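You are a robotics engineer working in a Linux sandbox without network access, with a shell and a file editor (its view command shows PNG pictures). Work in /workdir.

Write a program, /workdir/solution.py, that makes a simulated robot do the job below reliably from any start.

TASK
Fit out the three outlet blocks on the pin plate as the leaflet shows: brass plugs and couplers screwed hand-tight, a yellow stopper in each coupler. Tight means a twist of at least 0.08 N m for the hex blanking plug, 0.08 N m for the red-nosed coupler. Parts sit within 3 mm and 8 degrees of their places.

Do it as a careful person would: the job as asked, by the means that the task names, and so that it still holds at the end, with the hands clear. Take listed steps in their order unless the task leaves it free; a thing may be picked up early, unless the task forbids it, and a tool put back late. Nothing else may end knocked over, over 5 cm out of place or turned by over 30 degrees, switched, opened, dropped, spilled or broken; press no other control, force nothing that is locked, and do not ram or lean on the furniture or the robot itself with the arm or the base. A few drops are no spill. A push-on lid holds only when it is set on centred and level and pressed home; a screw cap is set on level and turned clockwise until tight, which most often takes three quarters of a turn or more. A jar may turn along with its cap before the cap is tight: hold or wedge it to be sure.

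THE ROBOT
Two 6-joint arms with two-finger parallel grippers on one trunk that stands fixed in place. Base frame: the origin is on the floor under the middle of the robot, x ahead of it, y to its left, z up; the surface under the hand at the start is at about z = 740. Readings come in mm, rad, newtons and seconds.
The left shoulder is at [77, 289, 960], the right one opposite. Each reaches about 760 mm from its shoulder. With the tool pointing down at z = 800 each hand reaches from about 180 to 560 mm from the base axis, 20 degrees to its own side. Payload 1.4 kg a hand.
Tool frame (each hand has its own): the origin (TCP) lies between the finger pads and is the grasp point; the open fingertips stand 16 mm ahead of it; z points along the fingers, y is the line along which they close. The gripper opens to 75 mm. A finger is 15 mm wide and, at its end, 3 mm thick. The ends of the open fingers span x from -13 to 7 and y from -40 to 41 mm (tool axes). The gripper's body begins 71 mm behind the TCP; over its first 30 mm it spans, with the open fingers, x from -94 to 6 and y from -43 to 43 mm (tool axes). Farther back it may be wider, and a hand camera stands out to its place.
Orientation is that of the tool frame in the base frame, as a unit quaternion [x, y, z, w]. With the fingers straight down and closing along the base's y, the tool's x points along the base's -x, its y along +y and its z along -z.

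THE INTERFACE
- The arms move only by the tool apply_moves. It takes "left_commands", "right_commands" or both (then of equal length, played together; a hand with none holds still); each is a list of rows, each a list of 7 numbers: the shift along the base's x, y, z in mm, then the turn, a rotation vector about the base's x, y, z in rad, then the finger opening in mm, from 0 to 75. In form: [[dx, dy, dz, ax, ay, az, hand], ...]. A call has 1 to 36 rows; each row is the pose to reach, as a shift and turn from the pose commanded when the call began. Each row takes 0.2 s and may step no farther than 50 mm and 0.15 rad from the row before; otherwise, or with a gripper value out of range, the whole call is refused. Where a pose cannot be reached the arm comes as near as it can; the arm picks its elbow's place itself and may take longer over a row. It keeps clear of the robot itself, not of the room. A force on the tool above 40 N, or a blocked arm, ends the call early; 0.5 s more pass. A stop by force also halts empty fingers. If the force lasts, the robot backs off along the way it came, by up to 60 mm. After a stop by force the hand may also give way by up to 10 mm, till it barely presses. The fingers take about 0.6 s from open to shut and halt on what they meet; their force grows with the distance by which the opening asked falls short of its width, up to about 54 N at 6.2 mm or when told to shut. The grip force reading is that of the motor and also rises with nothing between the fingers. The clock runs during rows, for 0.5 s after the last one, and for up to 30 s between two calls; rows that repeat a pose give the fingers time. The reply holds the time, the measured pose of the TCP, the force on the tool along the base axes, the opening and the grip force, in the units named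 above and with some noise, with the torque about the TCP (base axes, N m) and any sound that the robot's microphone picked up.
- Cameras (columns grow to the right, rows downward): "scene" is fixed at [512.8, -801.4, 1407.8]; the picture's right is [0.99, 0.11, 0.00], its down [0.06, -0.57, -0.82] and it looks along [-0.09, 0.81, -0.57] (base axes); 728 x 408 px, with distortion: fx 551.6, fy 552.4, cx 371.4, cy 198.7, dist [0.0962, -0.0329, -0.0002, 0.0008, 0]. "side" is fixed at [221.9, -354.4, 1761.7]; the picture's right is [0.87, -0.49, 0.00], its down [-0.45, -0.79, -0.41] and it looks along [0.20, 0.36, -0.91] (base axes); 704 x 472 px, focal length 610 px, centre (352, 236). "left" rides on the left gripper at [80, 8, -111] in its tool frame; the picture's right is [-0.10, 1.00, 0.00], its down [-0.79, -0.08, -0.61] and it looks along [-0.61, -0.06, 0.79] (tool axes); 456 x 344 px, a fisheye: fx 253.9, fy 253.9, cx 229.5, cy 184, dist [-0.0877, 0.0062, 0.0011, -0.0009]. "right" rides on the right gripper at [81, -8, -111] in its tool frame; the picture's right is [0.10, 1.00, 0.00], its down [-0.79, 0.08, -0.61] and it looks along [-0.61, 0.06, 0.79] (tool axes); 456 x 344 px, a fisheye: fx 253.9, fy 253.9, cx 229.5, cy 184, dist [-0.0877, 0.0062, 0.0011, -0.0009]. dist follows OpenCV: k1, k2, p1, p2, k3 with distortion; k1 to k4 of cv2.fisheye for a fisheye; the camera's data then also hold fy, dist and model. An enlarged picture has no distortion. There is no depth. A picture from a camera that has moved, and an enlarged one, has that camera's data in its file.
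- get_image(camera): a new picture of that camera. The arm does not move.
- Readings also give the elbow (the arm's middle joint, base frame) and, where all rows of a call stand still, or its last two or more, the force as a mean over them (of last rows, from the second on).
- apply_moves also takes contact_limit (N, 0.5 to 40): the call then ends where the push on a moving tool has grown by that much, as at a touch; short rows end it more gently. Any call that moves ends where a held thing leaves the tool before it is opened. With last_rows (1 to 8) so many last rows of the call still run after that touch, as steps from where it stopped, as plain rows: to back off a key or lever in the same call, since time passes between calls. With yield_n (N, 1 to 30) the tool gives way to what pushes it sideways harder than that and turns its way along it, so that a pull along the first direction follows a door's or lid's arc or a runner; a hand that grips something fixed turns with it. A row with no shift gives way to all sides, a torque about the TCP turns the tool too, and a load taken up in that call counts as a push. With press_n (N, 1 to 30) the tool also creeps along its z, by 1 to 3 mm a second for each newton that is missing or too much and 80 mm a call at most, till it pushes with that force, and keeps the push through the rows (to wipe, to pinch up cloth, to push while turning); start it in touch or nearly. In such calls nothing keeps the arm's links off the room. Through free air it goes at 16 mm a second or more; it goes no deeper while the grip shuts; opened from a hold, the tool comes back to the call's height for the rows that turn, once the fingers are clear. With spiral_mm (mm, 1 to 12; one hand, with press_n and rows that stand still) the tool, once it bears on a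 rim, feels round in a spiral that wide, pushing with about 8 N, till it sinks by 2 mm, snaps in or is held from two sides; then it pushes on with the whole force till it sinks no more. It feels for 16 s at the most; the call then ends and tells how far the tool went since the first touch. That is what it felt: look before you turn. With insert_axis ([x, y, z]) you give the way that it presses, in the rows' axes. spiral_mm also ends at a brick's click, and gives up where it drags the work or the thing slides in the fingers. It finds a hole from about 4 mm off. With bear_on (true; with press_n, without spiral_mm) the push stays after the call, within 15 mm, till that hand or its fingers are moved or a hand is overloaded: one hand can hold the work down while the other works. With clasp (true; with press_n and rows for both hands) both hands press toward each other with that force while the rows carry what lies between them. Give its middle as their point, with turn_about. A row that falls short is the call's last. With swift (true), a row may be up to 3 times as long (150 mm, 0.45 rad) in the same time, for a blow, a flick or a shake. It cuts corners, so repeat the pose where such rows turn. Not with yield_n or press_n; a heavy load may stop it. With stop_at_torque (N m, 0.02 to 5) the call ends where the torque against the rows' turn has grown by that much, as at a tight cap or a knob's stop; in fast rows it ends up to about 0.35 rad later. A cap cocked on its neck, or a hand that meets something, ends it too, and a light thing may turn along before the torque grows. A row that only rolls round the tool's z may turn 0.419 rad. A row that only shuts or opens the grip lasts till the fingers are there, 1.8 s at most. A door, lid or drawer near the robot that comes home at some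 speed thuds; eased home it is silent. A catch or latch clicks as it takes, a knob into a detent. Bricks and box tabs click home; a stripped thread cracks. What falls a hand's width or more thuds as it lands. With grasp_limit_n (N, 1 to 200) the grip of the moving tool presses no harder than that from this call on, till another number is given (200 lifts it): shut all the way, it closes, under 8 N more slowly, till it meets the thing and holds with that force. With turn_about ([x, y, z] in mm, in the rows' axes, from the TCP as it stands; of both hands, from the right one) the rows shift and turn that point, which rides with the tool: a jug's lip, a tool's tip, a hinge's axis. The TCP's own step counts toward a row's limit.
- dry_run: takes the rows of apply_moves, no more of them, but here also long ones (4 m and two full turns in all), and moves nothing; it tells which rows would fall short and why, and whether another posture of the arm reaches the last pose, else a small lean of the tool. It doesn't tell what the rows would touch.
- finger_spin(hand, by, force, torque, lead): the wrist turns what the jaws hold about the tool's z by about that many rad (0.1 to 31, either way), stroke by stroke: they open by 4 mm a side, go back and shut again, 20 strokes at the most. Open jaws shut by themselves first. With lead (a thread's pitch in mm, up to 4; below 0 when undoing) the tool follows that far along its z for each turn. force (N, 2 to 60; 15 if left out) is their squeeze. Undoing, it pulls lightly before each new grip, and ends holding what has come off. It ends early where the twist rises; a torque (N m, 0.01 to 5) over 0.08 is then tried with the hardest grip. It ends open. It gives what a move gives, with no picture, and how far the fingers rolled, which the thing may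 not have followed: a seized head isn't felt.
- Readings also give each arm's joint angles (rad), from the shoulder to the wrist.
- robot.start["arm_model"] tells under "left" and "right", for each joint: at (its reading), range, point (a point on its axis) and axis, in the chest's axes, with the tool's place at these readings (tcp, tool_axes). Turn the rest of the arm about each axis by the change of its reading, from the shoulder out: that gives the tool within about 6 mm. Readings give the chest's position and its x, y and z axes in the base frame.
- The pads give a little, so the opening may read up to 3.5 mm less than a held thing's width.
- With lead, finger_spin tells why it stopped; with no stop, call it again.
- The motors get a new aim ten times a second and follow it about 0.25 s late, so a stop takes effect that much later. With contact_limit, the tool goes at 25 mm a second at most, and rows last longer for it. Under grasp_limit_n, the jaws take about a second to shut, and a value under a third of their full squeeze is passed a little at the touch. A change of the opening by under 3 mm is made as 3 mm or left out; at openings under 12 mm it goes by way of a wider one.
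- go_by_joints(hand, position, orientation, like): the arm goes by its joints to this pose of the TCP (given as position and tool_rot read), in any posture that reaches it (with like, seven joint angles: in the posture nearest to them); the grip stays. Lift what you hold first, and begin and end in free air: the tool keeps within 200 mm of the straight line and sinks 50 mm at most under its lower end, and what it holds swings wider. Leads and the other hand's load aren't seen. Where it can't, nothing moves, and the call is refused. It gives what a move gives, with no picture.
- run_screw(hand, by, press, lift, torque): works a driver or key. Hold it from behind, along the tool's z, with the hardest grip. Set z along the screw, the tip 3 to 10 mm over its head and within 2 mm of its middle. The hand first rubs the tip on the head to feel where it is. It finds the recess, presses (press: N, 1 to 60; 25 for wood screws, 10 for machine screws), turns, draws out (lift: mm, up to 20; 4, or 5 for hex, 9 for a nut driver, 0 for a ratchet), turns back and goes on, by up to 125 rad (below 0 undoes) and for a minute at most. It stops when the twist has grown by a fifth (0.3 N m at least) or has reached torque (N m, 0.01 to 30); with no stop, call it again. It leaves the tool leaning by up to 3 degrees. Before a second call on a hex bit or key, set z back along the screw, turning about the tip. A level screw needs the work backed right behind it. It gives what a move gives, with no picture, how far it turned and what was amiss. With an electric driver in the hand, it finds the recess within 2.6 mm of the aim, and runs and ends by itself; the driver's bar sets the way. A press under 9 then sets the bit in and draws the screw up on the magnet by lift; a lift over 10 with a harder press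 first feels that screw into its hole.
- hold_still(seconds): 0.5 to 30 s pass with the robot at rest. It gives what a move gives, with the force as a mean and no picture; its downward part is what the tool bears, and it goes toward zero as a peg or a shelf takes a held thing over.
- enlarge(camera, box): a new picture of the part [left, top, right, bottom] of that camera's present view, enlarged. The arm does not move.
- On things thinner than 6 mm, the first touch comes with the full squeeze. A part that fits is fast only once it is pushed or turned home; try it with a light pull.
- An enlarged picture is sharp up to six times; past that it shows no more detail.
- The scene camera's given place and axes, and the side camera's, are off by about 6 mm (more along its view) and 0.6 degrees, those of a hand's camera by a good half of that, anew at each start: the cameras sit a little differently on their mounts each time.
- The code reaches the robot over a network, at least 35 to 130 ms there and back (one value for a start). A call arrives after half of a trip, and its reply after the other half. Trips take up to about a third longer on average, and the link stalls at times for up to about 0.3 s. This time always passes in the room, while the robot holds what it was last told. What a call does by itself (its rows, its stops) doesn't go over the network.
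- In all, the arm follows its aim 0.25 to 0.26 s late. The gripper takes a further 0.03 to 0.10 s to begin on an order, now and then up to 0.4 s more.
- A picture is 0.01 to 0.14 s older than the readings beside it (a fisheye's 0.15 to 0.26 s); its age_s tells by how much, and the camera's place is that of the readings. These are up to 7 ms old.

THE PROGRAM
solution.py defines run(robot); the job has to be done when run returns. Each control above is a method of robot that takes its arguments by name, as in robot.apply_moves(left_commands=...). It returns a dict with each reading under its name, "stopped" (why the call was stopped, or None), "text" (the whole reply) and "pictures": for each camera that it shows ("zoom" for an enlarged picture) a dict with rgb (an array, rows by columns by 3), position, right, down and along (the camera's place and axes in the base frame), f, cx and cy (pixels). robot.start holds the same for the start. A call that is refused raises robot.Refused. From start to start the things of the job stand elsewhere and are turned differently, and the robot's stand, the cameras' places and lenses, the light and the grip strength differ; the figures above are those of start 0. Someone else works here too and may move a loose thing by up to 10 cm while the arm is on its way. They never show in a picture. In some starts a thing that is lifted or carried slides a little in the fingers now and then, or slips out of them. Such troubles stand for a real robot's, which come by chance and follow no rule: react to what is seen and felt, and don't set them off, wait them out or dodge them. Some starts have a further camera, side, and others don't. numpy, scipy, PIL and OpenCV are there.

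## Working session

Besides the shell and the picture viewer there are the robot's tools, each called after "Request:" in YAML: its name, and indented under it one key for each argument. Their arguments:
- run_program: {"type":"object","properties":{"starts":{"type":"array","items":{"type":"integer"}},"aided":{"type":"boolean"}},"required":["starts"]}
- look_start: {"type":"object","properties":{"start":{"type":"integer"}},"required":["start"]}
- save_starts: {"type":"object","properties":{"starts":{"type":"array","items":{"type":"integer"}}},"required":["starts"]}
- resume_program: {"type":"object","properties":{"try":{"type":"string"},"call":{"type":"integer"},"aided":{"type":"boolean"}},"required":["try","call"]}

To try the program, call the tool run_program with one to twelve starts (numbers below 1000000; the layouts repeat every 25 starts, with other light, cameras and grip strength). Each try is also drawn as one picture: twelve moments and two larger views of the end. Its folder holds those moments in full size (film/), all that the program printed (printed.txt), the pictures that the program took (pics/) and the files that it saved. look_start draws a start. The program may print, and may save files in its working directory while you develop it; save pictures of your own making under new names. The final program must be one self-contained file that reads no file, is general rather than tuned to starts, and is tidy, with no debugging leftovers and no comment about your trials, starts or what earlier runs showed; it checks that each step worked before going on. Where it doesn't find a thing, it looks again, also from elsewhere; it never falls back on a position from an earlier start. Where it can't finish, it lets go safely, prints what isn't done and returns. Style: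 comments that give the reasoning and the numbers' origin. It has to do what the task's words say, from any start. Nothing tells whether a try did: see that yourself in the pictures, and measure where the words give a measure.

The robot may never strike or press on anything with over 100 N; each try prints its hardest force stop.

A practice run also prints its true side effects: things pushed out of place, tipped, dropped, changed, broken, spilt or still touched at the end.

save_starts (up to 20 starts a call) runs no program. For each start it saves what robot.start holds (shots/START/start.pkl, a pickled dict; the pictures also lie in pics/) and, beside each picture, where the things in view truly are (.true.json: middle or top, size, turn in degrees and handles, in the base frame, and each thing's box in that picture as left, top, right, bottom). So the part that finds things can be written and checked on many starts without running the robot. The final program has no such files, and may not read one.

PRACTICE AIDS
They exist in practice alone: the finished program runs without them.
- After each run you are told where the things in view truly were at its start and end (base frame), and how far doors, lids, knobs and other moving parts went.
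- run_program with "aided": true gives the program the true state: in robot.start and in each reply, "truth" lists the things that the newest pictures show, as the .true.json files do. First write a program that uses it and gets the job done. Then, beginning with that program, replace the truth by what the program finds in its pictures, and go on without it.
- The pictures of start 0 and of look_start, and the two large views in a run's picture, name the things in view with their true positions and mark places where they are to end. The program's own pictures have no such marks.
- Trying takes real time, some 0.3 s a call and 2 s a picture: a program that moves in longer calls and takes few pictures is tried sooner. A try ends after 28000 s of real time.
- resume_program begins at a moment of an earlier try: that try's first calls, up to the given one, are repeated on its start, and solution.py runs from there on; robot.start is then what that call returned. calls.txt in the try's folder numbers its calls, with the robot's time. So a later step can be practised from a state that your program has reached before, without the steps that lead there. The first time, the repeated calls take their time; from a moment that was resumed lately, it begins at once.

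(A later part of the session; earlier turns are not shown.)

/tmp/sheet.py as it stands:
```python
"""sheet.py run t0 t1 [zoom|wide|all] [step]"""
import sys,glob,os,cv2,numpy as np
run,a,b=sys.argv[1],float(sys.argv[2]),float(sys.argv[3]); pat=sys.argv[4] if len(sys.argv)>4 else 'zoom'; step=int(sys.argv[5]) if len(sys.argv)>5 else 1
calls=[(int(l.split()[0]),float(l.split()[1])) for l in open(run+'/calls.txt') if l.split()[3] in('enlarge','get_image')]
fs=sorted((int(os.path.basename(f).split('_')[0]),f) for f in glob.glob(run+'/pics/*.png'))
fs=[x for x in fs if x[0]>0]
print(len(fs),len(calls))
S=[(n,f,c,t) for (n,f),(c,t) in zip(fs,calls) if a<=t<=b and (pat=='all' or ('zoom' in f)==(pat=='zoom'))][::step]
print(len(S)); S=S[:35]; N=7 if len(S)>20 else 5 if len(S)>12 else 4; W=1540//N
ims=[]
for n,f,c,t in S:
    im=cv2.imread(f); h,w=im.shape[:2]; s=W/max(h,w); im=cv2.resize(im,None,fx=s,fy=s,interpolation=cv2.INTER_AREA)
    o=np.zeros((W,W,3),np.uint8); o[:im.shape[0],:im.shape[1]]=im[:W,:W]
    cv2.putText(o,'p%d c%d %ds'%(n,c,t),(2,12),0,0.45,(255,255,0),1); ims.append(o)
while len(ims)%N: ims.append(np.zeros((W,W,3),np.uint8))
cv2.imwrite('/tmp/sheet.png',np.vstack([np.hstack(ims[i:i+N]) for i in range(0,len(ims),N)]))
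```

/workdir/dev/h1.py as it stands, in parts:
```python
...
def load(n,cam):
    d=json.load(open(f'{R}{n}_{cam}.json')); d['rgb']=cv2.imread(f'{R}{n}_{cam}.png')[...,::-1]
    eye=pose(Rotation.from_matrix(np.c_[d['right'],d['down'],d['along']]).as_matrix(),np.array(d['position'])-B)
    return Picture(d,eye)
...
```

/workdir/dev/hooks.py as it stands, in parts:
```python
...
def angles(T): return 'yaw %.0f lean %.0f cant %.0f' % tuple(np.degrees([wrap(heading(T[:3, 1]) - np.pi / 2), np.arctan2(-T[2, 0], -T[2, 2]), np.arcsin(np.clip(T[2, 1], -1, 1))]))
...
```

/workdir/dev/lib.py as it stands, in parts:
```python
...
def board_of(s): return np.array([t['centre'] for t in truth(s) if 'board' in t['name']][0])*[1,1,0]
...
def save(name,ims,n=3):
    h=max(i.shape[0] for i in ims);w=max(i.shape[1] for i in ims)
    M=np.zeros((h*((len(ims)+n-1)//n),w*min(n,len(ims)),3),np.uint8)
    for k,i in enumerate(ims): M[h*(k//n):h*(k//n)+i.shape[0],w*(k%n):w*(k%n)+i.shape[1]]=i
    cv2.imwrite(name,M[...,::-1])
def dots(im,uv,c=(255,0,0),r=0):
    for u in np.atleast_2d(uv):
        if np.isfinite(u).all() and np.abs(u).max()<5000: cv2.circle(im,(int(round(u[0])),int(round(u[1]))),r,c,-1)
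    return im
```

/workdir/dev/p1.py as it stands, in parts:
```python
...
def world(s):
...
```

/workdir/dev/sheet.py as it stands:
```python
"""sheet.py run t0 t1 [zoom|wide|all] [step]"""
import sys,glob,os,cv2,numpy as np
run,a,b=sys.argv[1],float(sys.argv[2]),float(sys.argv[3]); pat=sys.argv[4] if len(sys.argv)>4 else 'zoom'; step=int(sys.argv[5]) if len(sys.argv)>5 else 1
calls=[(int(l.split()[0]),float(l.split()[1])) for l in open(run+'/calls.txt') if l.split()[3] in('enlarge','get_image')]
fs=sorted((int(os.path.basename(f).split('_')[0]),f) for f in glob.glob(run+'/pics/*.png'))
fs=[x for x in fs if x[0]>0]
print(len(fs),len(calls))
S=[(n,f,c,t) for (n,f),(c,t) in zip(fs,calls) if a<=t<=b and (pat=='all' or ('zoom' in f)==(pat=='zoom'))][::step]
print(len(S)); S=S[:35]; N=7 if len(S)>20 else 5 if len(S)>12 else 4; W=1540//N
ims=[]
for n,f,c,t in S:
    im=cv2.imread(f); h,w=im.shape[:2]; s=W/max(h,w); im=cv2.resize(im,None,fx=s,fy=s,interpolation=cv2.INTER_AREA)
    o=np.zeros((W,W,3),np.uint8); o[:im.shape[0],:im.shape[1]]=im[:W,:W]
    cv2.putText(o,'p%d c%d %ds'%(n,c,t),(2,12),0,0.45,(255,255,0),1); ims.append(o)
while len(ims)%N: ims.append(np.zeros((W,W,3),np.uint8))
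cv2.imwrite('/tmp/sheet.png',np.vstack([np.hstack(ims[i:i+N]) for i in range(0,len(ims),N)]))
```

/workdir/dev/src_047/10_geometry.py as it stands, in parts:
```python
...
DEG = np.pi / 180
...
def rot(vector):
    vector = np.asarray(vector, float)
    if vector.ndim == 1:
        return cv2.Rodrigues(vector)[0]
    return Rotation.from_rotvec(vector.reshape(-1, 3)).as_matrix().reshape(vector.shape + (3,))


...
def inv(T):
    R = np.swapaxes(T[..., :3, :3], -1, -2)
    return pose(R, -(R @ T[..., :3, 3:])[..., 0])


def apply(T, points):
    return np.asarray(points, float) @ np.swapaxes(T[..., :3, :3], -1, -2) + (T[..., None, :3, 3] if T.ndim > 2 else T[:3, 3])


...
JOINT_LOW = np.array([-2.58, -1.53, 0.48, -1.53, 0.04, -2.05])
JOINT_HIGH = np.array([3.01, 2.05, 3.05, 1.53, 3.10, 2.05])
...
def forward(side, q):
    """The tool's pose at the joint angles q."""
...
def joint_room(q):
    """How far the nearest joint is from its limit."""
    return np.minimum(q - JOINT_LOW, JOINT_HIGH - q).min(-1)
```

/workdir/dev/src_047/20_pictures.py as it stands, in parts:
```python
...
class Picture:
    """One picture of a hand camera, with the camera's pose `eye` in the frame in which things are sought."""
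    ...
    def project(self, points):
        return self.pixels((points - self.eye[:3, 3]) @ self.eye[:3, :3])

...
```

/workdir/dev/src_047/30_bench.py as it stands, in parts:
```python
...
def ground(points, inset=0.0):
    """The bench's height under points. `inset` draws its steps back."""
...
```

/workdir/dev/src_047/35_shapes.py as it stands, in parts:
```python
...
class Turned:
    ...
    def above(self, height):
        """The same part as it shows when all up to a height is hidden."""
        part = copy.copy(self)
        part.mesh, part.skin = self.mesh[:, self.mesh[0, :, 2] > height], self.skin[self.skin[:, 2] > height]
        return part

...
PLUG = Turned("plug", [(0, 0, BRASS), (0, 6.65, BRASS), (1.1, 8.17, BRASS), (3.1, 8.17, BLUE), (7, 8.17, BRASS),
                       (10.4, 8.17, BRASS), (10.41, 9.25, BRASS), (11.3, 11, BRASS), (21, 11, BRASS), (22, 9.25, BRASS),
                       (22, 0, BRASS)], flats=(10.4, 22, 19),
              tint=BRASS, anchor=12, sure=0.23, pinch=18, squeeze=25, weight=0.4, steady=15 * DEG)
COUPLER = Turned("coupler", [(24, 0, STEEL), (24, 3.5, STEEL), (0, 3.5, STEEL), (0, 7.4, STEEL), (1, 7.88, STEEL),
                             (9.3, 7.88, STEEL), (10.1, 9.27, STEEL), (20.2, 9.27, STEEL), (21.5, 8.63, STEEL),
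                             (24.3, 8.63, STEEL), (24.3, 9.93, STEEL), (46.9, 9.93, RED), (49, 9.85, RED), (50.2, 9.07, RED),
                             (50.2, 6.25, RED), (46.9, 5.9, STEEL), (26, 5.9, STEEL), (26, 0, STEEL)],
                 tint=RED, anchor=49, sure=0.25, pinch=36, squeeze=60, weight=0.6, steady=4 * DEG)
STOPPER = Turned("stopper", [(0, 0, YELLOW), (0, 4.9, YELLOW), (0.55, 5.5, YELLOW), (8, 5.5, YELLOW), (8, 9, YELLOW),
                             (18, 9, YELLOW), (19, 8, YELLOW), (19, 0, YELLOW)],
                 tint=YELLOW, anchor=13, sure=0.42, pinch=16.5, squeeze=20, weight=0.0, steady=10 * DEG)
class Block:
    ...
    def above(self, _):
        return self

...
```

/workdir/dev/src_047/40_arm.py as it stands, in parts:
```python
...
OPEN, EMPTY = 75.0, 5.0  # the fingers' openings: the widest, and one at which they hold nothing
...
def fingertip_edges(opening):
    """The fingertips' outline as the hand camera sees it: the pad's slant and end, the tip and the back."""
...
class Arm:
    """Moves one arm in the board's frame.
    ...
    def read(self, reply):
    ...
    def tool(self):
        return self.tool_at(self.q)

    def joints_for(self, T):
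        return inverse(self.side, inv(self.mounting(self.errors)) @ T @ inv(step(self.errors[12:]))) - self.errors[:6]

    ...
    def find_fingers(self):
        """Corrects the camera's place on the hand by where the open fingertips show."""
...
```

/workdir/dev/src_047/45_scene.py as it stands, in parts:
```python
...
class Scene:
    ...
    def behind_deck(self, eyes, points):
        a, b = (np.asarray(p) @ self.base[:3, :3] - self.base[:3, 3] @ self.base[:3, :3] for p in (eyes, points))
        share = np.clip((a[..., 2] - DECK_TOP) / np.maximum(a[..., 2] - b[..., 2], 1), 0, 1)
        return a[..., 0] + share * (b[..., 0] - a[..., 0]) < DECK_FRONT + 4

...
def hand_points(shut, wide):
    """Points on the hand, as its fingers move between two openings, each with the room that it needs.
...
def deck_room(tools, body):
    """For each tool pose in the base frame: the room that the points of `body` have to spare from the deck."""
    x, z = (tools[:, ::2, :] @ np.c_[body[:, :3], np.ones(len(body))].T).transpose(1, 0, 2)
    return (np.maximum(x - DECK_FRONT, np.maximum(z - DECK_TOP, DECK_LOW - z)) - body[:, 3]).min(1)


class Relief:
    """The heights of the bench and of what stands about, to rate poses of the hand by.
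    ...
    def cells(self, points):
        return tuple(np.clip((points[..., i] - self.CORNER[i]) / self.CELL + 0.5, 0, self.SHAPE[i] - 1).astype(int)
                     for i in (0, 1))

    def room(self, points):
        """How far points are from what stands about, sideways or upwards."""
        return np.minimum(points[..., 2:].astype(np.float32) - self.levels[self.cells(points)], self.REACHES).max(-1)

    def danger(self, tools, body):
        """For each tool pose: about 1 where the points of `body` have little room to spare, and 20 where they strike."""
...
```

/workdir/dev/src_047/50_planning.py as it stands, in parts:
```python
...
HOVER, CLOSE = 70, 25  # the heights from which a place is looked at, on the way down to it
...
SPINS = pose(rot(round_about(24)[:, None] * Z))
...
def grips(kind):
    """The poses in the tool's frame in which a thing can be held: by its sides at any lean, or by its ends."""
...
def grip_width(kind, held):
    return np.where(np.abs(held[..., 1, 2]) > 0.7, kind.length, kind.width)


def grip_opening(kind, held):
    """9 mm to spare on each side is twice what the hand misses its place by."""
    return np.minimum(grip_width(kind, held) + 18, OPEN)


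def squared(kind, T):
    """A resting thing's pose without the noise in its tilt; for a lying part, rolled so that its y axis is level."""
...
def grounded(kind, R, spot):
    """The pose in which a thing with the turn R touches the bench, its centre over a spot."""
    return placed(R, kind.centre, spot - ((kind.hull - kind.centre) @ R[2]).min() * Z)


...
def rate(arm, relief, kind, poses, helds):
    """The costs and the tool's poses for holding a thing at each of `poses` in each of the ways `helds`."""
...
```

View /tmp/sheet.png

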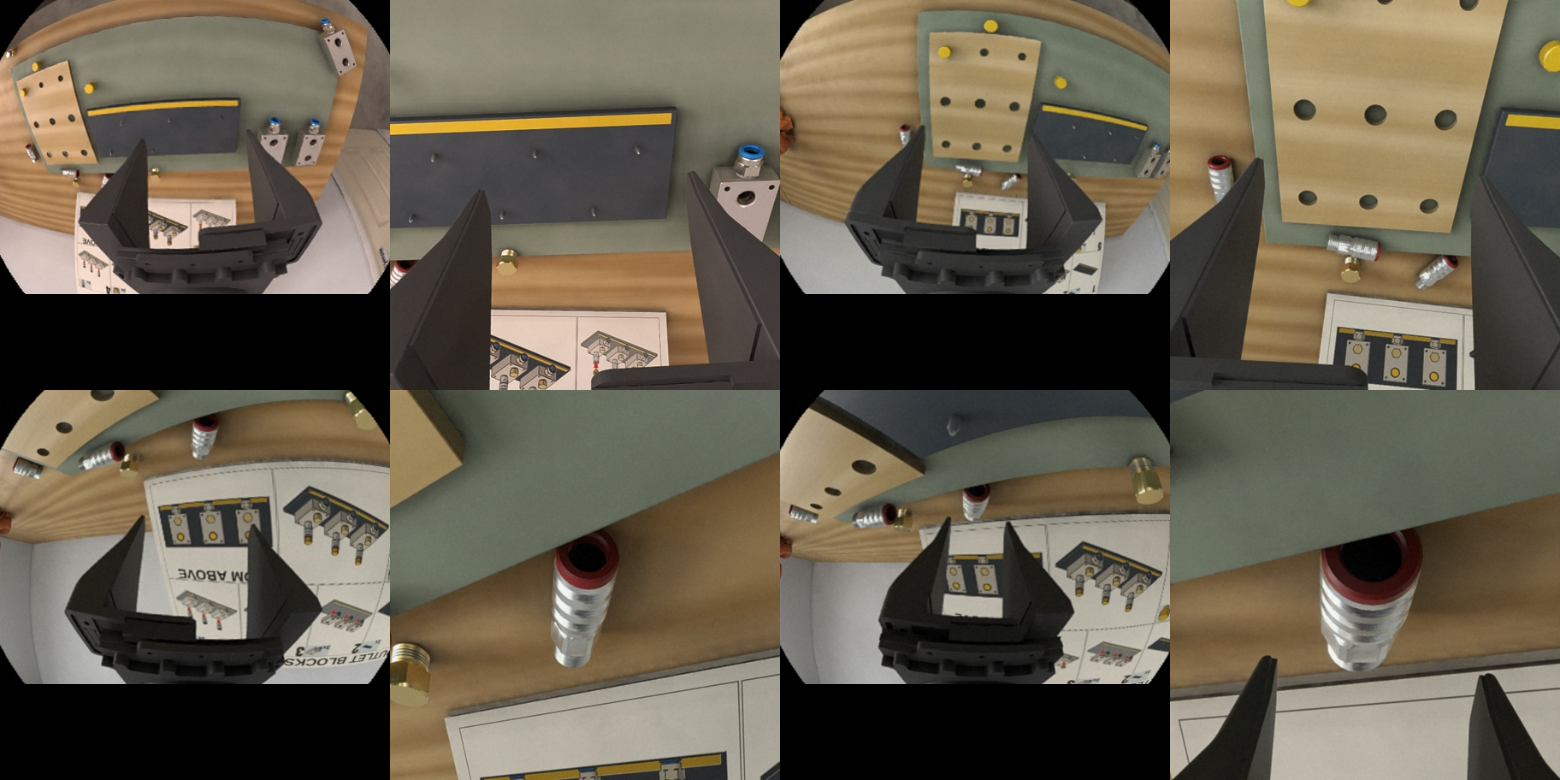

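```bash
cd /workdir && grep -h ' fingers ' runs/0{34,38,39,40}_*/log.txt | grep -v TROUBLE | sed 's/[][]/ /g' | awk '{print $3,$4,$5,$6,$7}' | paste - - | python3 -c "
import sys,numpy as np
A=np.array([[float(x) for x in l.split()] for l in sys.stdin if len(l.split())==10]); np.set_printoptions(precision=2,suppress=True,linewidth=150)
print(len(A)); T=A[:,2:5]+A[:,7:10]; print(np.percentile(np.c_[A[:,[1,6]],T],[0,5,50,95,100],axis=0)); print(T.std(0))"
```

```text
96
[[ 0.76  0.65 -7.7  -5.7  -9.1 ]
 [ 0.83  0.69 -4.65 -2.82 -4.45]
 [ 0.93  0.81 -0.7   0.2   0.75]
 [ 1.    0.9   3.85  3.4   4.32]
 [ 1.    0.93  4.6   5.6   6.2 ]]
[2.74 2.11 3.04]
```

Request:
save_starts:
  starts: [1013,1023,1019]

```text
shots/1013: start.pkl, pics/000_scene.true.json, pics/000_right.true.json, pics/000_left.true.json, pics/000_side.true.json
shots/1023: start.pkl, pics/000_scene.true.json, pics/000_right.true.json, pics/000_left.true.json, pics/000_side.true.json
shots/1019: start.pkl, pics/000_scene.true.json, pics/000_right.true.json, pics/000_left.true.json, pics/000_side.true.json
```

```bash
cd /workdir && cat > dev/h6.py <<'E'
exec(open('/workdir/dev/lib.py').read())
import os
log=print
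def keep(*a,**k): pass
def data(run,n,cam):
    d=json.load(open(f'/workdir/runs/{run}/pics/{n:03d}_{cam}.json')); d['rgb']=cv2.imread(f'/workdir/runs/{run}/pics/{n:03d}_{cam}.png')[...,::-1]; return d
class Fake(Still):
    def get_image(s,camera): return dict(pictures={camera:data(s.run,s.n,camera)})
    def enlarge(s,camera,box): return dict(pictures=dict(zoom=data(s.run,s.n+1,'zoom')))
if __name__=='__main__':
  ims=[]
  for start,hand,n in ((1013,'right',10),(1013,'left',4),(1023,'left',4),(1023,'right',10)):
    r=Fake(start); r.run,r.n=f'047_start{start}',n
    A=Arm(r,hand); m0=A.mount.copy(); print(start,hand,A.find_fingers(),m0[:3,3],A.mount[:3,3],A.opening)
    P=Picture(data(r.run,n+1,'zoom'),A.mount); im=cv2.resize(P.rgb,None,fx=1.5,fy=1.5); dots(im,(P.project(fingertip_edges(A.opening)[:,:3])+.5)*1.5-.5,(0,255,0)); ims.append(im[200:])
  save('/tmp/kv.png',ims,2)
E
python3 dev/h6.py
```

```text
  fingers 70 0.7142857142857143 [-5.3  -0.45 12.08]
  fingers 64 0.6530612244897959 [-0.21  0.21  0.11]
1013 right True [  81.26   -7.77 -111.02] [  86.77   -7.54 -123.22] 75.1
  fingers 83 0.8469387755102041 [-7.34 -0.85  6.62]
  fingers 68 0.6938775510204082 [-0.17  0.07  0.28]
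1013 left True [  79.48    7.92 -110.33] [  86.99    8.7  -117.23] 75.1
  fingers 82 0.8367346938775511 [ 0.68 -1.24 -4.41]
  fingers 68 0.6938775510204082 [-0.2  -0.01  0.17]
1023 left True [  79.69    8.14 -110.43] [  79.22    9.39 -106.2 ] 74.9
  fingers 76 0.7755102040816326 [-4.75 -1.83 10.04]
  fingers 69 0.7040816326530612 [0.08 0.24 0.13]
1023 right True [  81.15   -7.72 -111.  ] [  85.81   -6.12 -121.18] 74.9
```

View /tmp/kv.png

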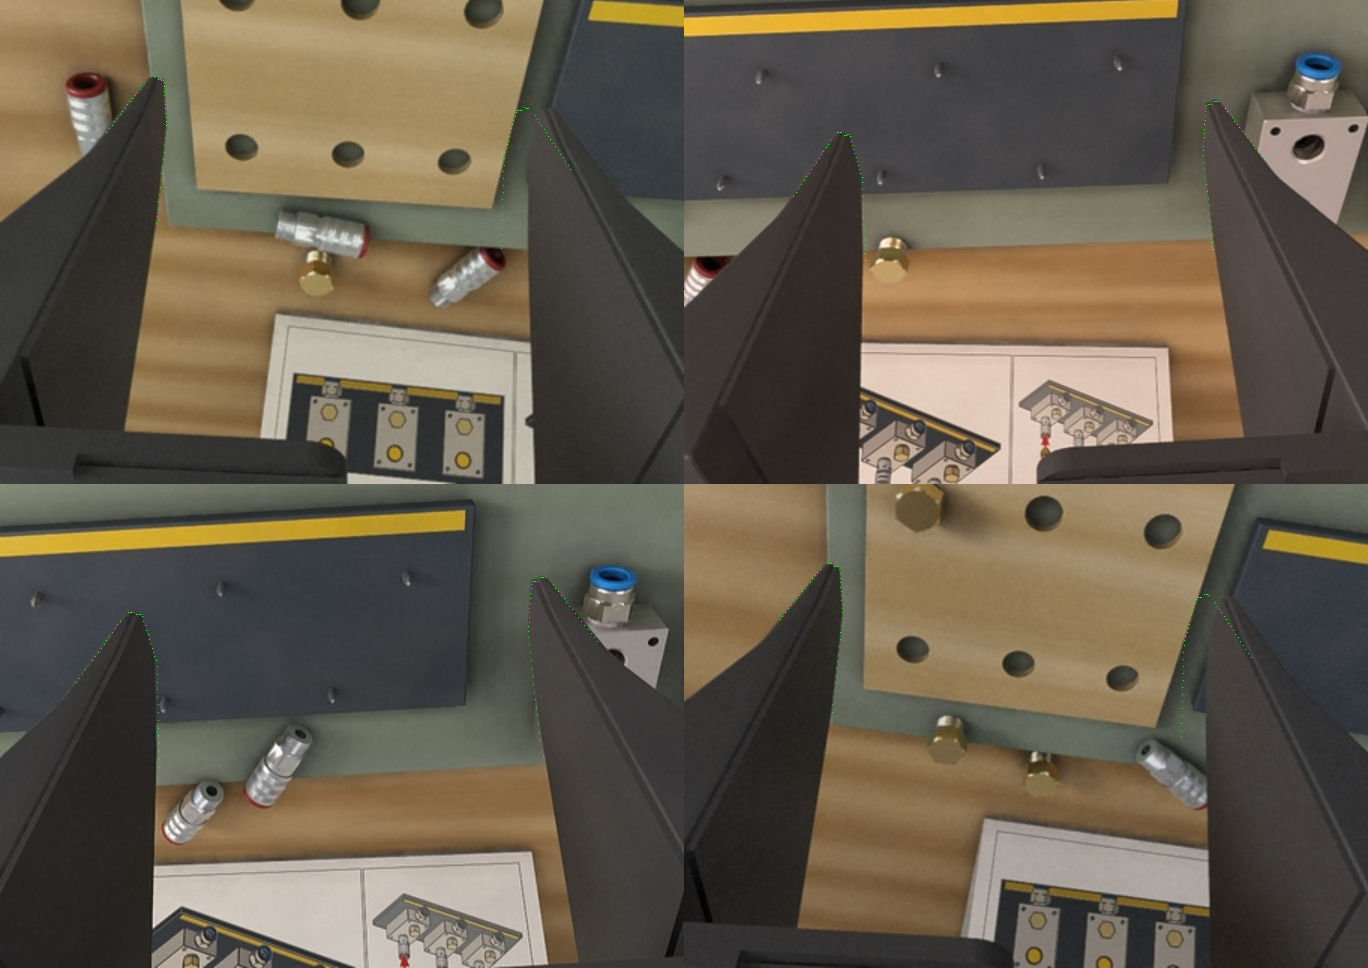

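View /workdir/runs/047_start1019/film.png

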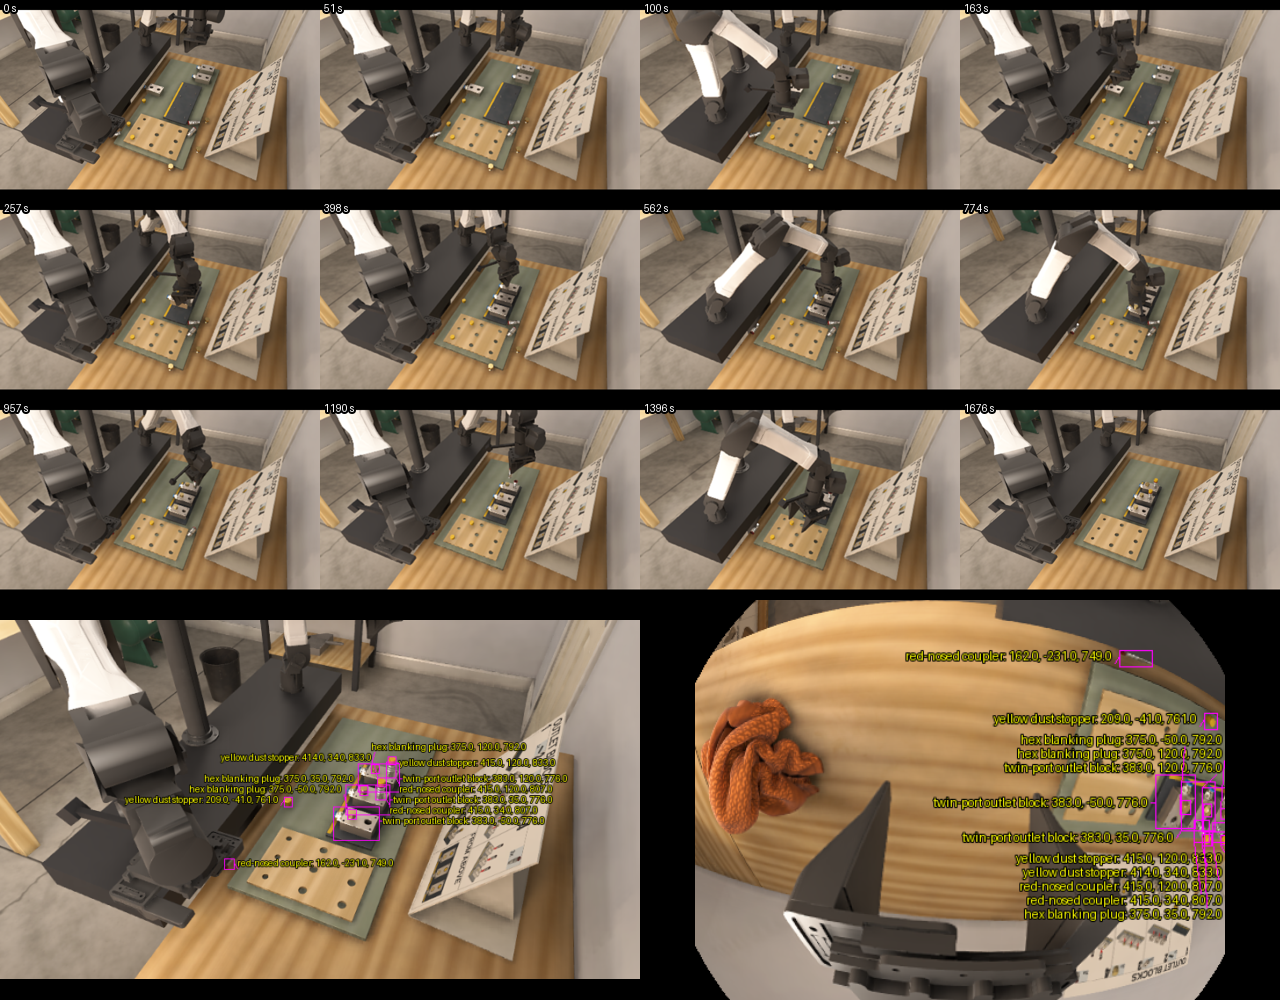

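```bash
cd /workdir && python3 dev/sheet.py runs/047_start1019 0 150 wide
```

```text
486 486
22
```

View /tmp/sheet.png

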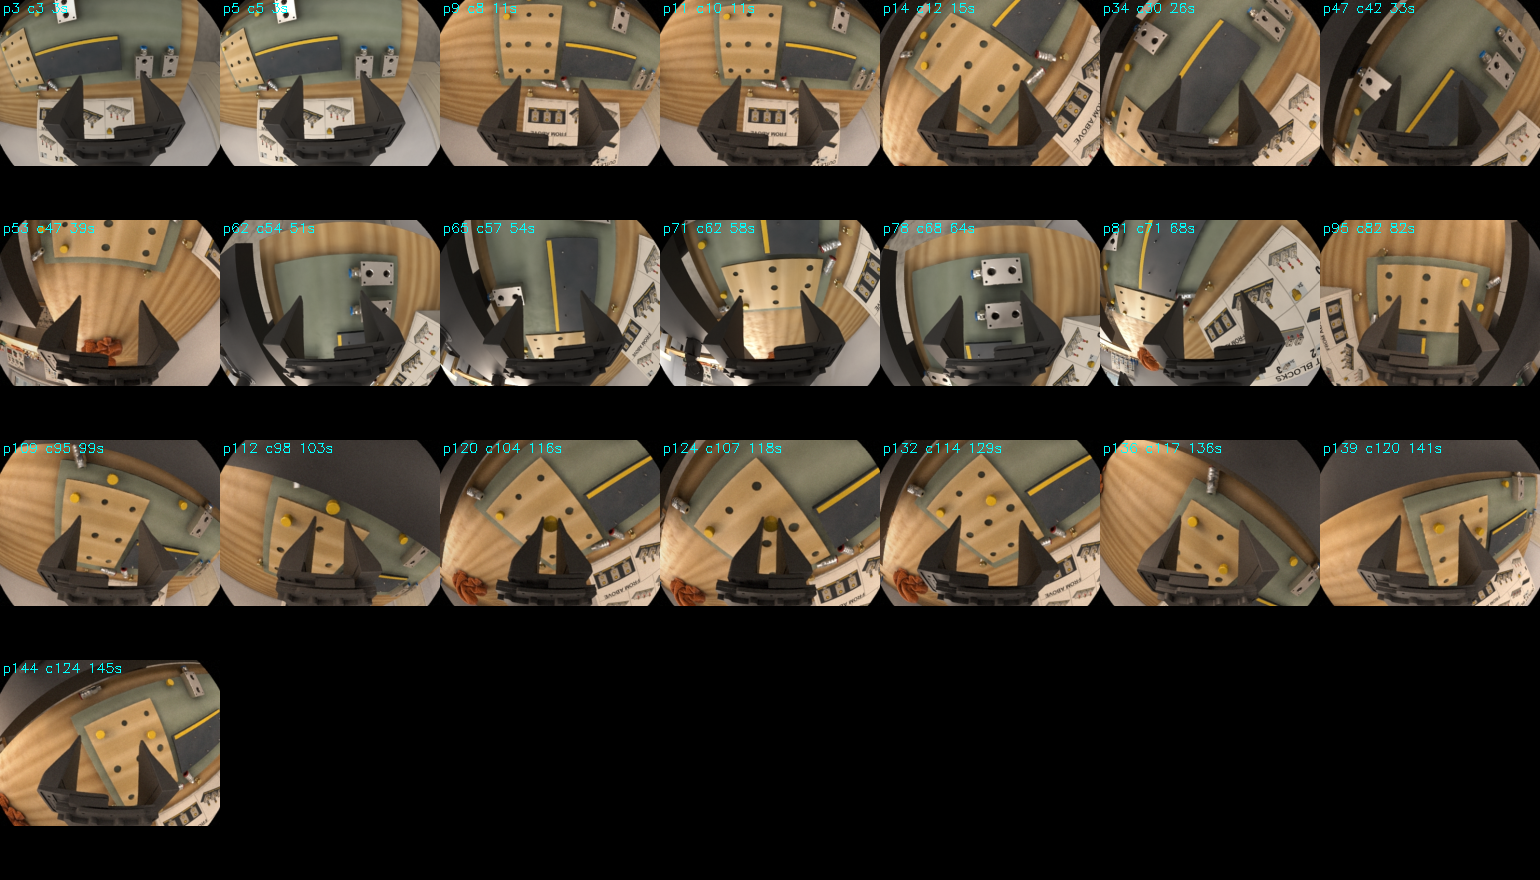

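```bash
cd /workdir && cat dev/p1.py; sed -n '/^SIDE/,$p' dev/src/10_geometry.py; sed -n 1,62p dev/src/30_bench.py; for r in runs/0*_start{69,94,119}; do echo $r; grep -e 'TRUE NEW' -e TROUBLE $r/log.txt | head -3 | cut -c1-150; grep -m3 -e '  pick' $r/log.txt | cut -c1-170; done
```

```text
exec(open('/workdir/dev/lib.py').read()); import os,time; os.chdir('/tmp'); exec(open('/workdir/dev/hooks.py').read())
K={'twin':BLOCK,'hex ':PLUG,'red-':COUPLER,'yell':STOPPER}
def world(s):
    B=board_of(s); robot=Still(s); arms=[Arm(robot,h) for h in SIDE]; S=Scene(); S.base=pose(p=-B)
    for A in arms: A.foot=S.base
    for t in truth(s):
        c=np.array(t['centre'])-B; k=K.get(t['name'][:4])
        if k:
            Ts=[placed(rot(t['yaw']*DEG*Z)@rot(sg*t['tilt']*DEG*X),k.centre,c) for sg in ((1,-1) if os.environ.get('SG') else (-1,1))]
            def miss(T): P=apply(T,k.hull); return round(abs((P[:,2]-ground(P,1)).min())/3)
            S.things.append(Thing(k,min(Ts,key=miss),.5))
        elif 'leaflet' in t['name']:
            S.leaflet=pose(rot((t['yaw']+90)*DEG*Z),c*[1,1,0]+[0,0,740])@pose(p=(-96.5,0,0)); S.leaflet_half=230
    if S.leaflet_half>1e4: S.leaflet=pose(p=(228,-30,740)); S.leaflet_half=230
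    return S,arms
YAW0={BLOCK:0,PLUG:0,COUPLER:0,STOPPER:0}; TILT={BLOCK:X,PLUG:Y,COUPLER:Y,STOPPER:Y}
def simulate(s,verbose=True):
    S,arms=world(s); out=[]; job=Job(Still(s)); job.arms,job.scene=arms,S; t0=time.time()
    short=lambda T: angles(T).replace('yaw ','').replace('lean ','').replace(' cant -0','').replace(' cant 0','')
    for slot in job.slots:
        job.slot=slot; steps=[]
        if not S.loose(slot.kind): out.append(slot.kind.name+' missing'); continue
        for n in range(12):
            plan=functools.cache(job.plan); th=job.choose(plan); kind=th.kind
            c,A,tool,held=plan(kind).pick(S,th); steps.append('%s%.0f'%(kind.name[0],c)); S.things.remove(th)
            if c>HOPELESS: print('     HOPELESS',c,describe(kind,th.pose)); break
            A.held=held; tool2,fit=plan(kind).release(A,kind is slot.kind)
            if verbose or c>12 or kind is not slot.kind: print('     %.1f'%c,describe(kind,th.pose),'w%d %s[%s]->%s[%s]'%(grip_width(kind,held),A.hand[0],short(tool),'SLOT' if fit else np.round((tool2@held)[:2,3]).astype(int),short(tool2)))
            new=Thing(kind,tool2@held if fit else levelled(kind,tool2@held),.5,fit); new.may_stay=True; S.things.append(new)
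            if fit: slot.thing=new; break
        out.append('-'.join(steps))
    print(s,board_of(s)[:2],' '.join(out),'%ds'%(time.time()-t0),flush=True)
if __name__=='__main__':
    for s in sys.argv[2:]: simulate(int(s),sys.argv[1]=='v')
SIDE = {"left": 1, "right": -1}
UPPER_ARM, FOREARM, FOREARM_KINK, WRIST_LINK = 264.0, np.hypot(60, 245), np.arctan2(60, 245), 74.0
WRIST_IN_TOOL = np.array([-44.0, 0, -166.3])
JOINT_LOW = np.array([-2.58, -1.53, 0.48, -1.53, 0.04, -2.05])
JOINT_HIGH = np.array([3.01, 2.05, 3.05, 1.53, 3.10, 2.05])


def shoulder(side):
    return np.array([60.0, 300 * side, 960])


def forward(side, q):
    """The tool's pose at the joint angles q."""
    swing, sideways, roll = -side * q[..., :1], side * (np.pi / 2 - q[..., 4:5]), -side * q[..., 5:]
    angles, lengths = np.cumsum(q[..., 1:4], -1) - [0, FOREARM_KINK, 0], np.array([[UPPER_ARM], [FOREARM], [WRIST_LINK]])
    R = rot(swing * Z) @ rot(angles[..., 2:] * Y) @ rot(sideways * X) @ rot(roll * Z)
    wrist = shoulder(side) + ring(swing[..., 0]) * (20 + np.sin(angles) @ lengths) + Z * (np.cos(angles) @ lengths)
    return placed(R, WRIST_IN_TOOL, wrist)


def inverse(side, T):
    """Joint angles for tool poses, elbow up. Beyond reach, the elbow comes out under its limit."""
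    x, z = T[..., :3, 0], T[..., :3, 2]
    wrist = T[..., :3, 3] + T[..., :3, :3] @ WRIST_IN_TOOL - shoulder(side)
    swing = heading(wrist)
    out = np.stack([np.cos(swing), np.sin(swing), 0 * swing], -1)
    pitch = np.arctan2((z * out).sum(-1), z[..., 2]) % (2 * np.pi)
    sideways = np.arccos(np.clip(-side * (z * np.cross(Z, out)).sum(-1), -1, 1))
    unrolled = out * np.cos(pitch)[..., None] - Z * np.sin(pitch)[..., None]
    roll = -side * np.arctan2((x * np.cross(z, unrolled)).sum(-1), (x * unrolled).sum(-1))
    r = np.hypot(wrist[..., 0], wrist[..., 1]) - 20 - WRIST_LINK * np.sin(pitch)
    h = wrist[..., 2] - WRIST_LINK * np.cos(pitch)
    bend = np.arccos(np.clip((r * r + h * h - UPPER_ARM ** 2 - FOREARM ** 2) / (2 * UPPER_ARM * FOREARM), -1, 1))
    lift = np.arctan2(r, h) - np.arctan2(FOREARM * np.sin(bend), UPPER_ARM + FOREARM * np.cos(bend))
    elbow = bend + FOREARM_KINK
    return np.stack([-side * swing, lift, elbow, pitch - lift - elbow, sideways, roll], -1)


def joint_room(q):
    """How far the nearest joint is from its limit."""
    return np.minimum(q - JOINT_LOW, JOINT_HIGH - q).min(-1)


# ---------------------------------------------------------------- the bench
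# All work is done in the board's frame: the origin is under the middle of the green board, x points from the plate's
# yellow stripe across the plate, z is the height over the floor. The sizes were measured in enlarged pictures.

TABLE_TOP, BOARD_TOP, RACK_TOP, PLATE_TOP = 740.0, 752.0, 758.0, 764.0
BOARD = (-150, 150, -330, 330)  # x from, x to, y from, y to
RACK = (-115, 115, -310, -150)
PLATE = (-13.3, 96.7, -135, 135)
STRIPE = (-11.1, -2.1, -130, 130)
RACK_HOLES = [(np.array([x, y, RACK_TOP]), radius) for x, radius in ((-85, 6.3), (0, 8.75), (85, 8.5))
              for y in (-175, -230, -285)]
SEATS = [pose(p=(49.9, y, PLATE_TOP - 0.5)) for y in (-85, 0, 85)]  # where the blocks go: between the two pins of a pair

GREEN, WOOD, PALE_WOOD, SLATE, PAINT, METAL, HOLLOW = shade(
    [[135, 148, 118], [205, 155, 90], [225, 185, 125], [72, 78, 84], [235, 195, 50], [200, 195, 185], [45, 42, 38]])


def within(points, extent, inset=0.0):
    x, y = points[..., 0], points[..., 1]
    return (extent[0] + inset < x) & (x < extent[1] - inset) & (extent[2] + inset < y) & (y < extent[3] - inset)


def by_hole(points, margin):
    return np.any([distance(points[..., :2], centre[:2]) < radius + margin for centre, radius in RACK_HOLES], 0)


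def ground(points, inset=0.0):
    """The bench's height under points. `inset` draws its steps back."""
    on_rack = within(points, RACK, inset)
    if on_rack.any():
        on_rack &= ~by_hole(points, inset)
    return np.select([within(points, PLATE, inset), on_rack, within(points, BOARD, inset)],
                     [PLATE_TOP, RACK_TOP, BOARD_TOP], TABLE_TOP)


def slab_edges(extent, low, high, eye, spacing, colour_step, rounding=(0, 0)):
    """A slab's outline: the lower edge of the sides that face the eye, else the upper. Rounding draws them in."""
    x0, x1, y0, y1 = extent
    corners = np.array([[x0, y0, 0], [x1, y0, 0], [x1, y1, 0], [x0, y1, 0]], float)
    rows = []
    for a, b in zip(corners, np.roll(corners, -1, 0)):
        outwards = np.cross(unit(b - a), Z)
        z, inset = (low, rounding[0]) if (eye - a) @ outwards > 0 else (high, rounding[1])
        side = line_edges(a + z * Z, b + z * Z, outwards, spacing, colour_step)
        normal = unit(np.cross(b - a, eye - side[0, :3]))
        side[:, :3] -= inset * normal * np.sign(normal @ outwards)
        rows.append(side)
    return np.concatenate(rows)


def bench_edges(eye):
    rows = [slab_edges(BOARD, TABLE_TOP, BOARD_TOP, eye, 8, WOOD - GREEN),
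            slab_edges(RACK, BOARD_TOP, RACK_TOP, eye, 6, GREEN - PALE_WOOD, (0.5, -0.2)),
            slab_edges(PLATE, BOARD_TOP, PLATE_TOP, eye, 5, GREEN - SLATE, (1.2, 0.45)),
            slab_edges(STRIPE, PLATE_TOP + 0.2, PLATE_TOP + 0.2, eye, 4, SLATE - PAINT)]
    for centre, radius in RACK_HOLES:
        # Only the near rim of a hole borders on the green below it; the far one borders on its wall.
        rim = circle_edges(centre, radius, 14, PALE_WOOD - GREEN + 0.5)
        rows.append(rim[rim[:, 6:9] @ unit(eye - centre) > 0])
    return np.concatenate(rows)
runs/030_start69
1177 TROUBLE the arm stopped: stopped in row 5 (left hand): the held thing left the tool; the commanded pose is now the measured one
1685 TROUBLE a stopper seems to leave no room for the fingers
1717 TRUE NEW PLACE stopper [-84. -98. 761.] tilt 0
 116   pick left cost 0.34 block at [-129.5   14.   764.7] tilt 1 dir -2 | true block off [-0.5 -0.  -0.3] yaw -2 tilt 0 yaw -2 lean 5 cant 0 pinch [-3.  0. 11.] axis [-0
 172   pick left cost 0.88 block at [ 73.4 201.3 762.8] tilt 0 dir -0 | true block off [ 0.4  1.3 -2.2] yaw 0 tilt 0 yaw -0 lean 5 cant 0 pinch [-3.  0. 11.] axis [-0.1  
 216   pick left cost 0.69 block at [ 73.5 284.6 762.9] tilt 1 dir -0 | true block off [ 0.5 -2.4 -2.1] yaw 0 tilt 0 yaw -0 lean 15 cant 0 pinch [-3.  0. 11.] axis [-0.3 
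runs/038_start94
1090 TRUE NEW PLACE coupler [-182. -264.  750.] tilt 88
1383 TROUBLE a coupler is no longer where it was
1455 TROUBLE a coupler seems to leave no room for the fingers
  82   pick left cost 0.28 block at [ 73.2 199.8 765.6] tilt 1 dir 0 | true block off [ 0.2 -0.2  0.6] yaw 0 tilt 0 yaw 0 lean 10 cant 0 pinch [-3.  0. 11.] axis [-0.2  0
 142   pick left cost 0.36 block at [ 74.2 288.2 764.4] tilt 1 dir 0 | true block off [ 1.2  1.2 -0.6] yaw 0 tilt 0 yaw 0 lean 10 cant 0 pinch [-3.  0. 11.] axis [-0.2  0
 187   pick right cost 0.87 block at [-128.8   13.9  762.5] tilt 1 dir -2 | true block off [ 0.2 -0.1 -2.5] yaw -2 tilt 0 yaw -2 lean 0 cant 0 pinch [-3.  0. 11.] axis [ 
runs/039_start119
  83   pick right cost 13.66 coupler at [-163.4 -296.7  756.3] tilt 105 dir -150 | true coupler off [-0.4 -0.7 -0.7] yaw -53 tilt 107 yaw 30 lean -20 cant 0 pinch [-0.   
 129   pick left cost 0.24 block at [ 72.4 198.7 767. ] tilt 2 dir 1 | true block off [-0.6 -1.3  2. ] yaw 0 tilt 0 yaw 1 lean 10 cant 0 pinch [-3.  0. 11.] axis [-0.2  0
 176   pick left cost 0.32 block at [ 73.3 287.  765.5] tilt 1 dir 0 | true block off [0.3 0.  0.5] yaw 0 tilt 0 yaw 0 lean 10 cant 0 pinch [-3.  0. 11.] axis [-0.2  0.  
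```

```bash
cd /workdir && cat > dev/p5.py <<'E'
__name__='x'; exec(open('/workdir/dev/p1.py').read())
def parts(A,relief,kind,tool,held):
    S=relief.scene; low=tool[None]; high=S.above(low,HOVER); close=S.above(low,CLOSE); J=np.array([A.joints_for(T) for T in (low,close,high)])
    w=grip_width(kind,held); body=hand_points(w,grip_opening(kind,held)); pts=apply(low,body[:,:3])
    return 'w%d danger %.1f (floor %.1f room %.1f deck %.1f) robotdeck %s jointroom %s %s unseen %d'%(w,relief.danger(low,body)[0],(pts[...,2]-relief.floor[relief.cells(pts)]-body[:,3]).min(),(relief.room(pts)-body[:,3]).min(),deck_room(inv(S.base)@low,body)[0],
      np.round([deck_room(forward(A.side,q),hand_points(OPEN,OPEN))[0] for q in J]),joint_room(J)[:,0],np.minimum(J-JOINT_LOW,JOINT_HIGH-J)[:,0].argmin(1),
      sum(S.behind_deck((T@A.mount)[:,:3,3],low[:,:3,3]-10*S.base[:3,0]) for T in (high,close))[0])
if sys.argv[1]=='one':
  S,arms=world(19); S.things=[]; relief=Relief(S)
  for kind,R,x in ((COUPLER,rot(np.pi/2*X),162),(COUPLER,rot(-np.pi/2*X),162),(COUPLER,rot(np.pi/2*X),175),(STOPPER,np.eye(3),162),(STOPPER,np.eye(3),150)):
    T=squared(kind,grounded(kind,R,np.array([x-345,-266,740.]))); G=grips(kind); print(kind.name,x)
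    for A in arms:
        c,tools=rate(A,relief,kind,T@SPINS,G)
        for i in np.argsort(c.ravel())[:3]:
            a,b=np.unravel_index(i,c.shape); print('  ',A.hand,'%.1f'%c[a,b],angles(tools[a,b]),parts(A,relief,kind,tools[a,b],G[b]))
else:
  for s in map(int,sys.argv[2:]):
    S,arms=world(s); S.things=[]; relief=Relief(S); B=board_of(s); print('board',B)
    for kind in (COUPLER,PLUG,STOPPER):
      G=grips(kind)
      for x in (150,162,175,190):
        row=[]
        for y in (-350,-231,-100,0):
          p=np.array([x,y,0.])-B; p[2]=ground(p); cs=[]
          for R in [np.eye(3)]+[rot(a*DEG*Z)@rot(np.pi/2*Y) for a in (0,45,90,135,180)]:
            T=squared(kind,grounded(kind,R,p)); cs.append(min(99,min(rate(A,relief,kind,T@SPINS,G)[0].min() for A in arms)))
          row.append(' '.join('%2d'%c for c in cs))
        print(kind.name[:4],x,' | '.join(row))
E
python3 dev/p5.py one; python3 dev/p5.py map 19
```

```text
coupler 162
   left 205327.0 yaw -90 lean 40 cant -30 w19 danger 4724.2 (floor -7.9 room 51.0 deck -17.7) robotdeck [-29. -21.   2.] jointroom [0.88 0.87 0.84] [4 4 4] unseen 0
   left 205327.0 yaw -90 lean 40 cant -30 w19 danger 4724.2 (floor -7.9 room 51.0 deck -17.7) robotdeck [-29. -21.   2.] jointroom [0.89 0.87 0.81] [4 4 2] unseen 0
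   left 205327.0 yaw -90 lean 40 cant -30 w19 danger 4724.2 (floor -7.9 room 51.0 deck -17.7) robotdeck [-29. -21.   2.] jointroom [0.89 0.88 0.73] [4 2 2] unseen 0
   right 21.4 yaw 0 lean -15 cant -0 w50 danger 7.3 (floor 3.5 room 51.0 deck 1.5) robotdeck [ 2.  7. 39.] jointroom [0.47 0.53 0.67] [2 2 3] unseen 2
   right 24.1 yaw 0 lean -30 cant -0 w50 danger 21.1 (floor -3.9 room 51.0 deck 11.7) robotdeck [12.  9. 38.] jointroom [0.7  0.72 0.47] [2 3 3] unseen 1
   right 2167.3 yaw 0 lean -0 cant -0 w50 danger 1080.3 (floor 4.9 room 51.0 deck -13.5) robotdeck [-14.  -1.  35.] jointroom [0.25 0.32 0.53] [2 2 2] unseen 2
coupler 162
   left 150100.5 yaw -90 lean 25 cant -30 w19 danger 1366.8 (floor -7.3 room 51.0 deck -13.8) robotdeck [-28. -18.   3.] jointroom [0.49 0.4  0.06] [2 2 2] unseen 0
   left 205327.0 yaw -90 lean 40 cant -30 w19 danger 4724.2 (floor -7.9 room 51.0 deck -17.7) robotdeck [-29. -21.   2.] jointroom [0.89 0.87 0.84] [4 4 2] unseen 0
   left 277577.2 yaw -90 lean 30 cant -30 w19 danger 2070.6 (floor -7.5 room 51.0 deck -15.1) robotdeck [-30. -19.   3.] jointroom [0.7  0.64 0.42] [2 2 2] unseen 0
   right 21.4 yaw 0 lean -15 cant 0 w50 danger 7.3 (floor 3.5 room 51.0 deck 1.5) robotdeck [ 2.  7. 39.] jointroom [0.47 0.53 0.67] [2 2 3] unseen 2
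   right 24.1 yaw 0 lean -30 cant 0 w50 danger 21.1 (floor -3.9 room 51.0 deck 11.7) robotdeck [12.  9. 38.] jointroom [0.7  0.72 0.47] [2 3 3] unseen 1
   right 2167.3 yaw 0 lean 0 cant 0 w50 danger 1080.3 (floor 4.9 room 51.0 deck -13.5) robotdeck [-14.  -1.  35.] jointroom [0.25 0.32 0.53] [2 2 2] unseen 2
coupler 175
   left 7021.4 yaw -90 lean 30 cant -30 w19 danger 1861.4 (floor -10.7 room 51.0 deck -2.7) robotdeck [-18.  -7.  16.] jointroom [0.69 0.62 0.39] [2 2 2] unseen 0
   left 7022.1 yaw -90 lean 30 cant -30 w19 danger 1861.4 (floor -10.7 room 51.0 deck -2.7) robotdeck [-18.  -7.  16.] jointroom [0.6  0.52 0.27] [2 2 2] unseen 0
   left 7023.8 yaw -90 lean 30 cant -30 w19 danger 1861.4 (floor -10.7 room 51.0 deck -2.7) robotdeck [-18.  -7.  16.] jointroom [0.5  0.42 0.1 ] [2 2 2] unseen 0
   right 3.1 yaw 0 lean -15 cant -0 w50 danger 0.6 (floor 2.1 room 51.0 deck 12.2) robotdeck [12. 17. 52.] jointroom [0.52 0.58 0.66] [2 2 3] unseen 1
   right 22.5 yaw 0 lean -30 cant -0 w50 danger 21.5 (floor -4.0 room 51.0 deck 20.6) robotdeck [21. 18. 51.] jointroom [0.76 0.69 0.45] [2 3 3] unseen 0
   right 35.2 yaw 0 lean -0 cant -0 w50 danger 14.2 (floor 4.9 room 51.0 deck -0.5) robotdeck [-1. 10. 46.] jointroom [0.29 0.36 0.57] [2 2 2] unseen 2
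stopper 162
   left 642.3 yaw 30 lean -35 cant 0 w18 danger 315.0 (floor -7.9 room 51.0 deck -2.9) robotdeck [-10.  -9.   7.] jointroom [0.39 0.41 0.34] [5 5 2] unseen 1
   left 1221.4 yaw 30 lean -30 cant 0 w18 danger 80.2 (floor 2.3 room 51.0 deck -5.7) robotdeck [-14. -10.   7.] jointroom [0.37 0.39 0.33] [5 5 2] unseen 1
   left 4356.5 yaw 30 lean -25 cant 0 w18 danger 162.4 (floor 8.4 room 51.0 deck -7.8) robotdeck [-18. -13.   7.] jointroom [0.35 0.36 0.31] [5 5 2] unseen 2
   right 3.9 yaw 0 lean -30 cant 0 w18 danger 1.3 (floor 2.3 room 51.0 deck 7.6) robotdeck [ 8.  8. 38.] jointroom [0.7  0.7  0.45] [2 3 3] unseen 1
   right 6.3 yaw 0 lean -25 cant 0 w18 danger 2.4 (floor 8.9 room 51.0 deck 4.8) robotdeck [ 5.  8. 38.] jointroom [0.62 0.68 0.52] [2 2 3] unseen 1
   right 12.5 yaw 0 lean -20 cant 0 w18 danger 3.2 (floor 9.6 room 51.0 deck 4.0) robotdeck [ 4.  7. 38.] jointroom [0.55 0.61 0.58] [2 2 3] unseen 2
stopper 150
   left 7959.9 yaw 30 lean -35 cant 0 w18 danger 972.2 (floor -7.9 room 51.0 deck -12.1) robotdeck [-19. -18.  -5.] jointroom [0.36 0.38 0.43] [5 5 2] unseen 2
   left 32655.9 yaw 30 lean -30 cant 0 w18 danger 2411.8 (floor 2.3 room 51.0 deck -15.9) robotdeck [-23. -20.  -5.] jointroom [0.34 0.36 0.41] [5 5 3] unseen 2
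   left 120456.3 yaw 30 lean -25 cant 0 w18 danger 5388.9 (floor 9.2 room 51.0 deck -18.3) robotdeck [-28. -23.  -5.] jointroom [0.32 0.34 0.38] [5 5 3] unseen 2
   right 27.3 yaw 0 lean -30 cant 0 w18 danger 9.6 (floor 2.3 room 51.0 deck 0.8) robotdeck [ 1.  0. 26.] jointroom [0.65 0.7  0.47] [2 2 3] unseen 2
   right 68.8 yaw 0 lean -25 cant 0 w18 danger 31.4 (floor 9.2 room 51.0 deck -2.9) robotdeck [-3. -1. 26.] jointroom [0.57 0.63 0.53] [2 2 3] unseen 2
   right 225.4 yaw 0 lean -20 cant 0 w18 danger 109.7 (floor 9.6 room 51.0 deck -6.6) robotdeck [-7. -3. 26.] jointroom [0.5  0.56 0.59] [2 2 3] unseen 2
board [345.  35.   0.]
coup 150 27  2 99 25 99  0 | 99  4 99 46 99  2 | 99  4 99 46 99  2 | 99  4 99 25 99  2
coup 162  7  0 99  3 99  0 |  8  2 99 21 99  2 |  8  2 99 21 99  2 |  9  2 99  5 99  2
coup 175  0  0 43  1 93  0 |  0  3 99  3 99  2 |  0  3 99  3 99  2 |  0  3 99  3 99  2
coup 190  0  0  5  1 45  0 |  0  2 99 14 99  2 |  0  2 99 14 99  2 |  0  2 99 14 99  2
plug 150 19  3 99 24 99 19 | 34 16 99 51 99 65 | 29 16 99 26 99 38 | 24  4 99 24 99 38
plug 162  2  0 99  3 99  3 |  4  2 99 21 99  5 |  4  2 99 21 99  5 |  4  2 99  6 99  3
plug 175  0  0 96  1 99  0 |  0  1 99  3 99  2 |  0  1 99  3 99  2 |  0  1 99  3 99  2
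plug 190  0  0 11  1 44  0 |  0 99 99 18 99  4 |  0 99 99 18 99  4 |  0 99 99 18 99  4
stop 150 14  3 99 22 99 18 | 27 16 99 60 99 60 | 27 16 99 24 99 37 | 20  5 99 22 99 37
stop 162  1  0 99  3 99  3 |  3  2 99 21 99  5 |  3  2 99 21 99  5 |  3  2 99  7 99  3
stop 175  0  0 98  1 99  0 |  0  1 99  3 99  2 |  0  1 99  3 99  2 |  0  1 99  3 99  2
stop 190  0  0 13  1 55  0 |  0 99 99 25 99  6 |  0 99 99 25 99  6 |  0 99 99 25 99  6
```

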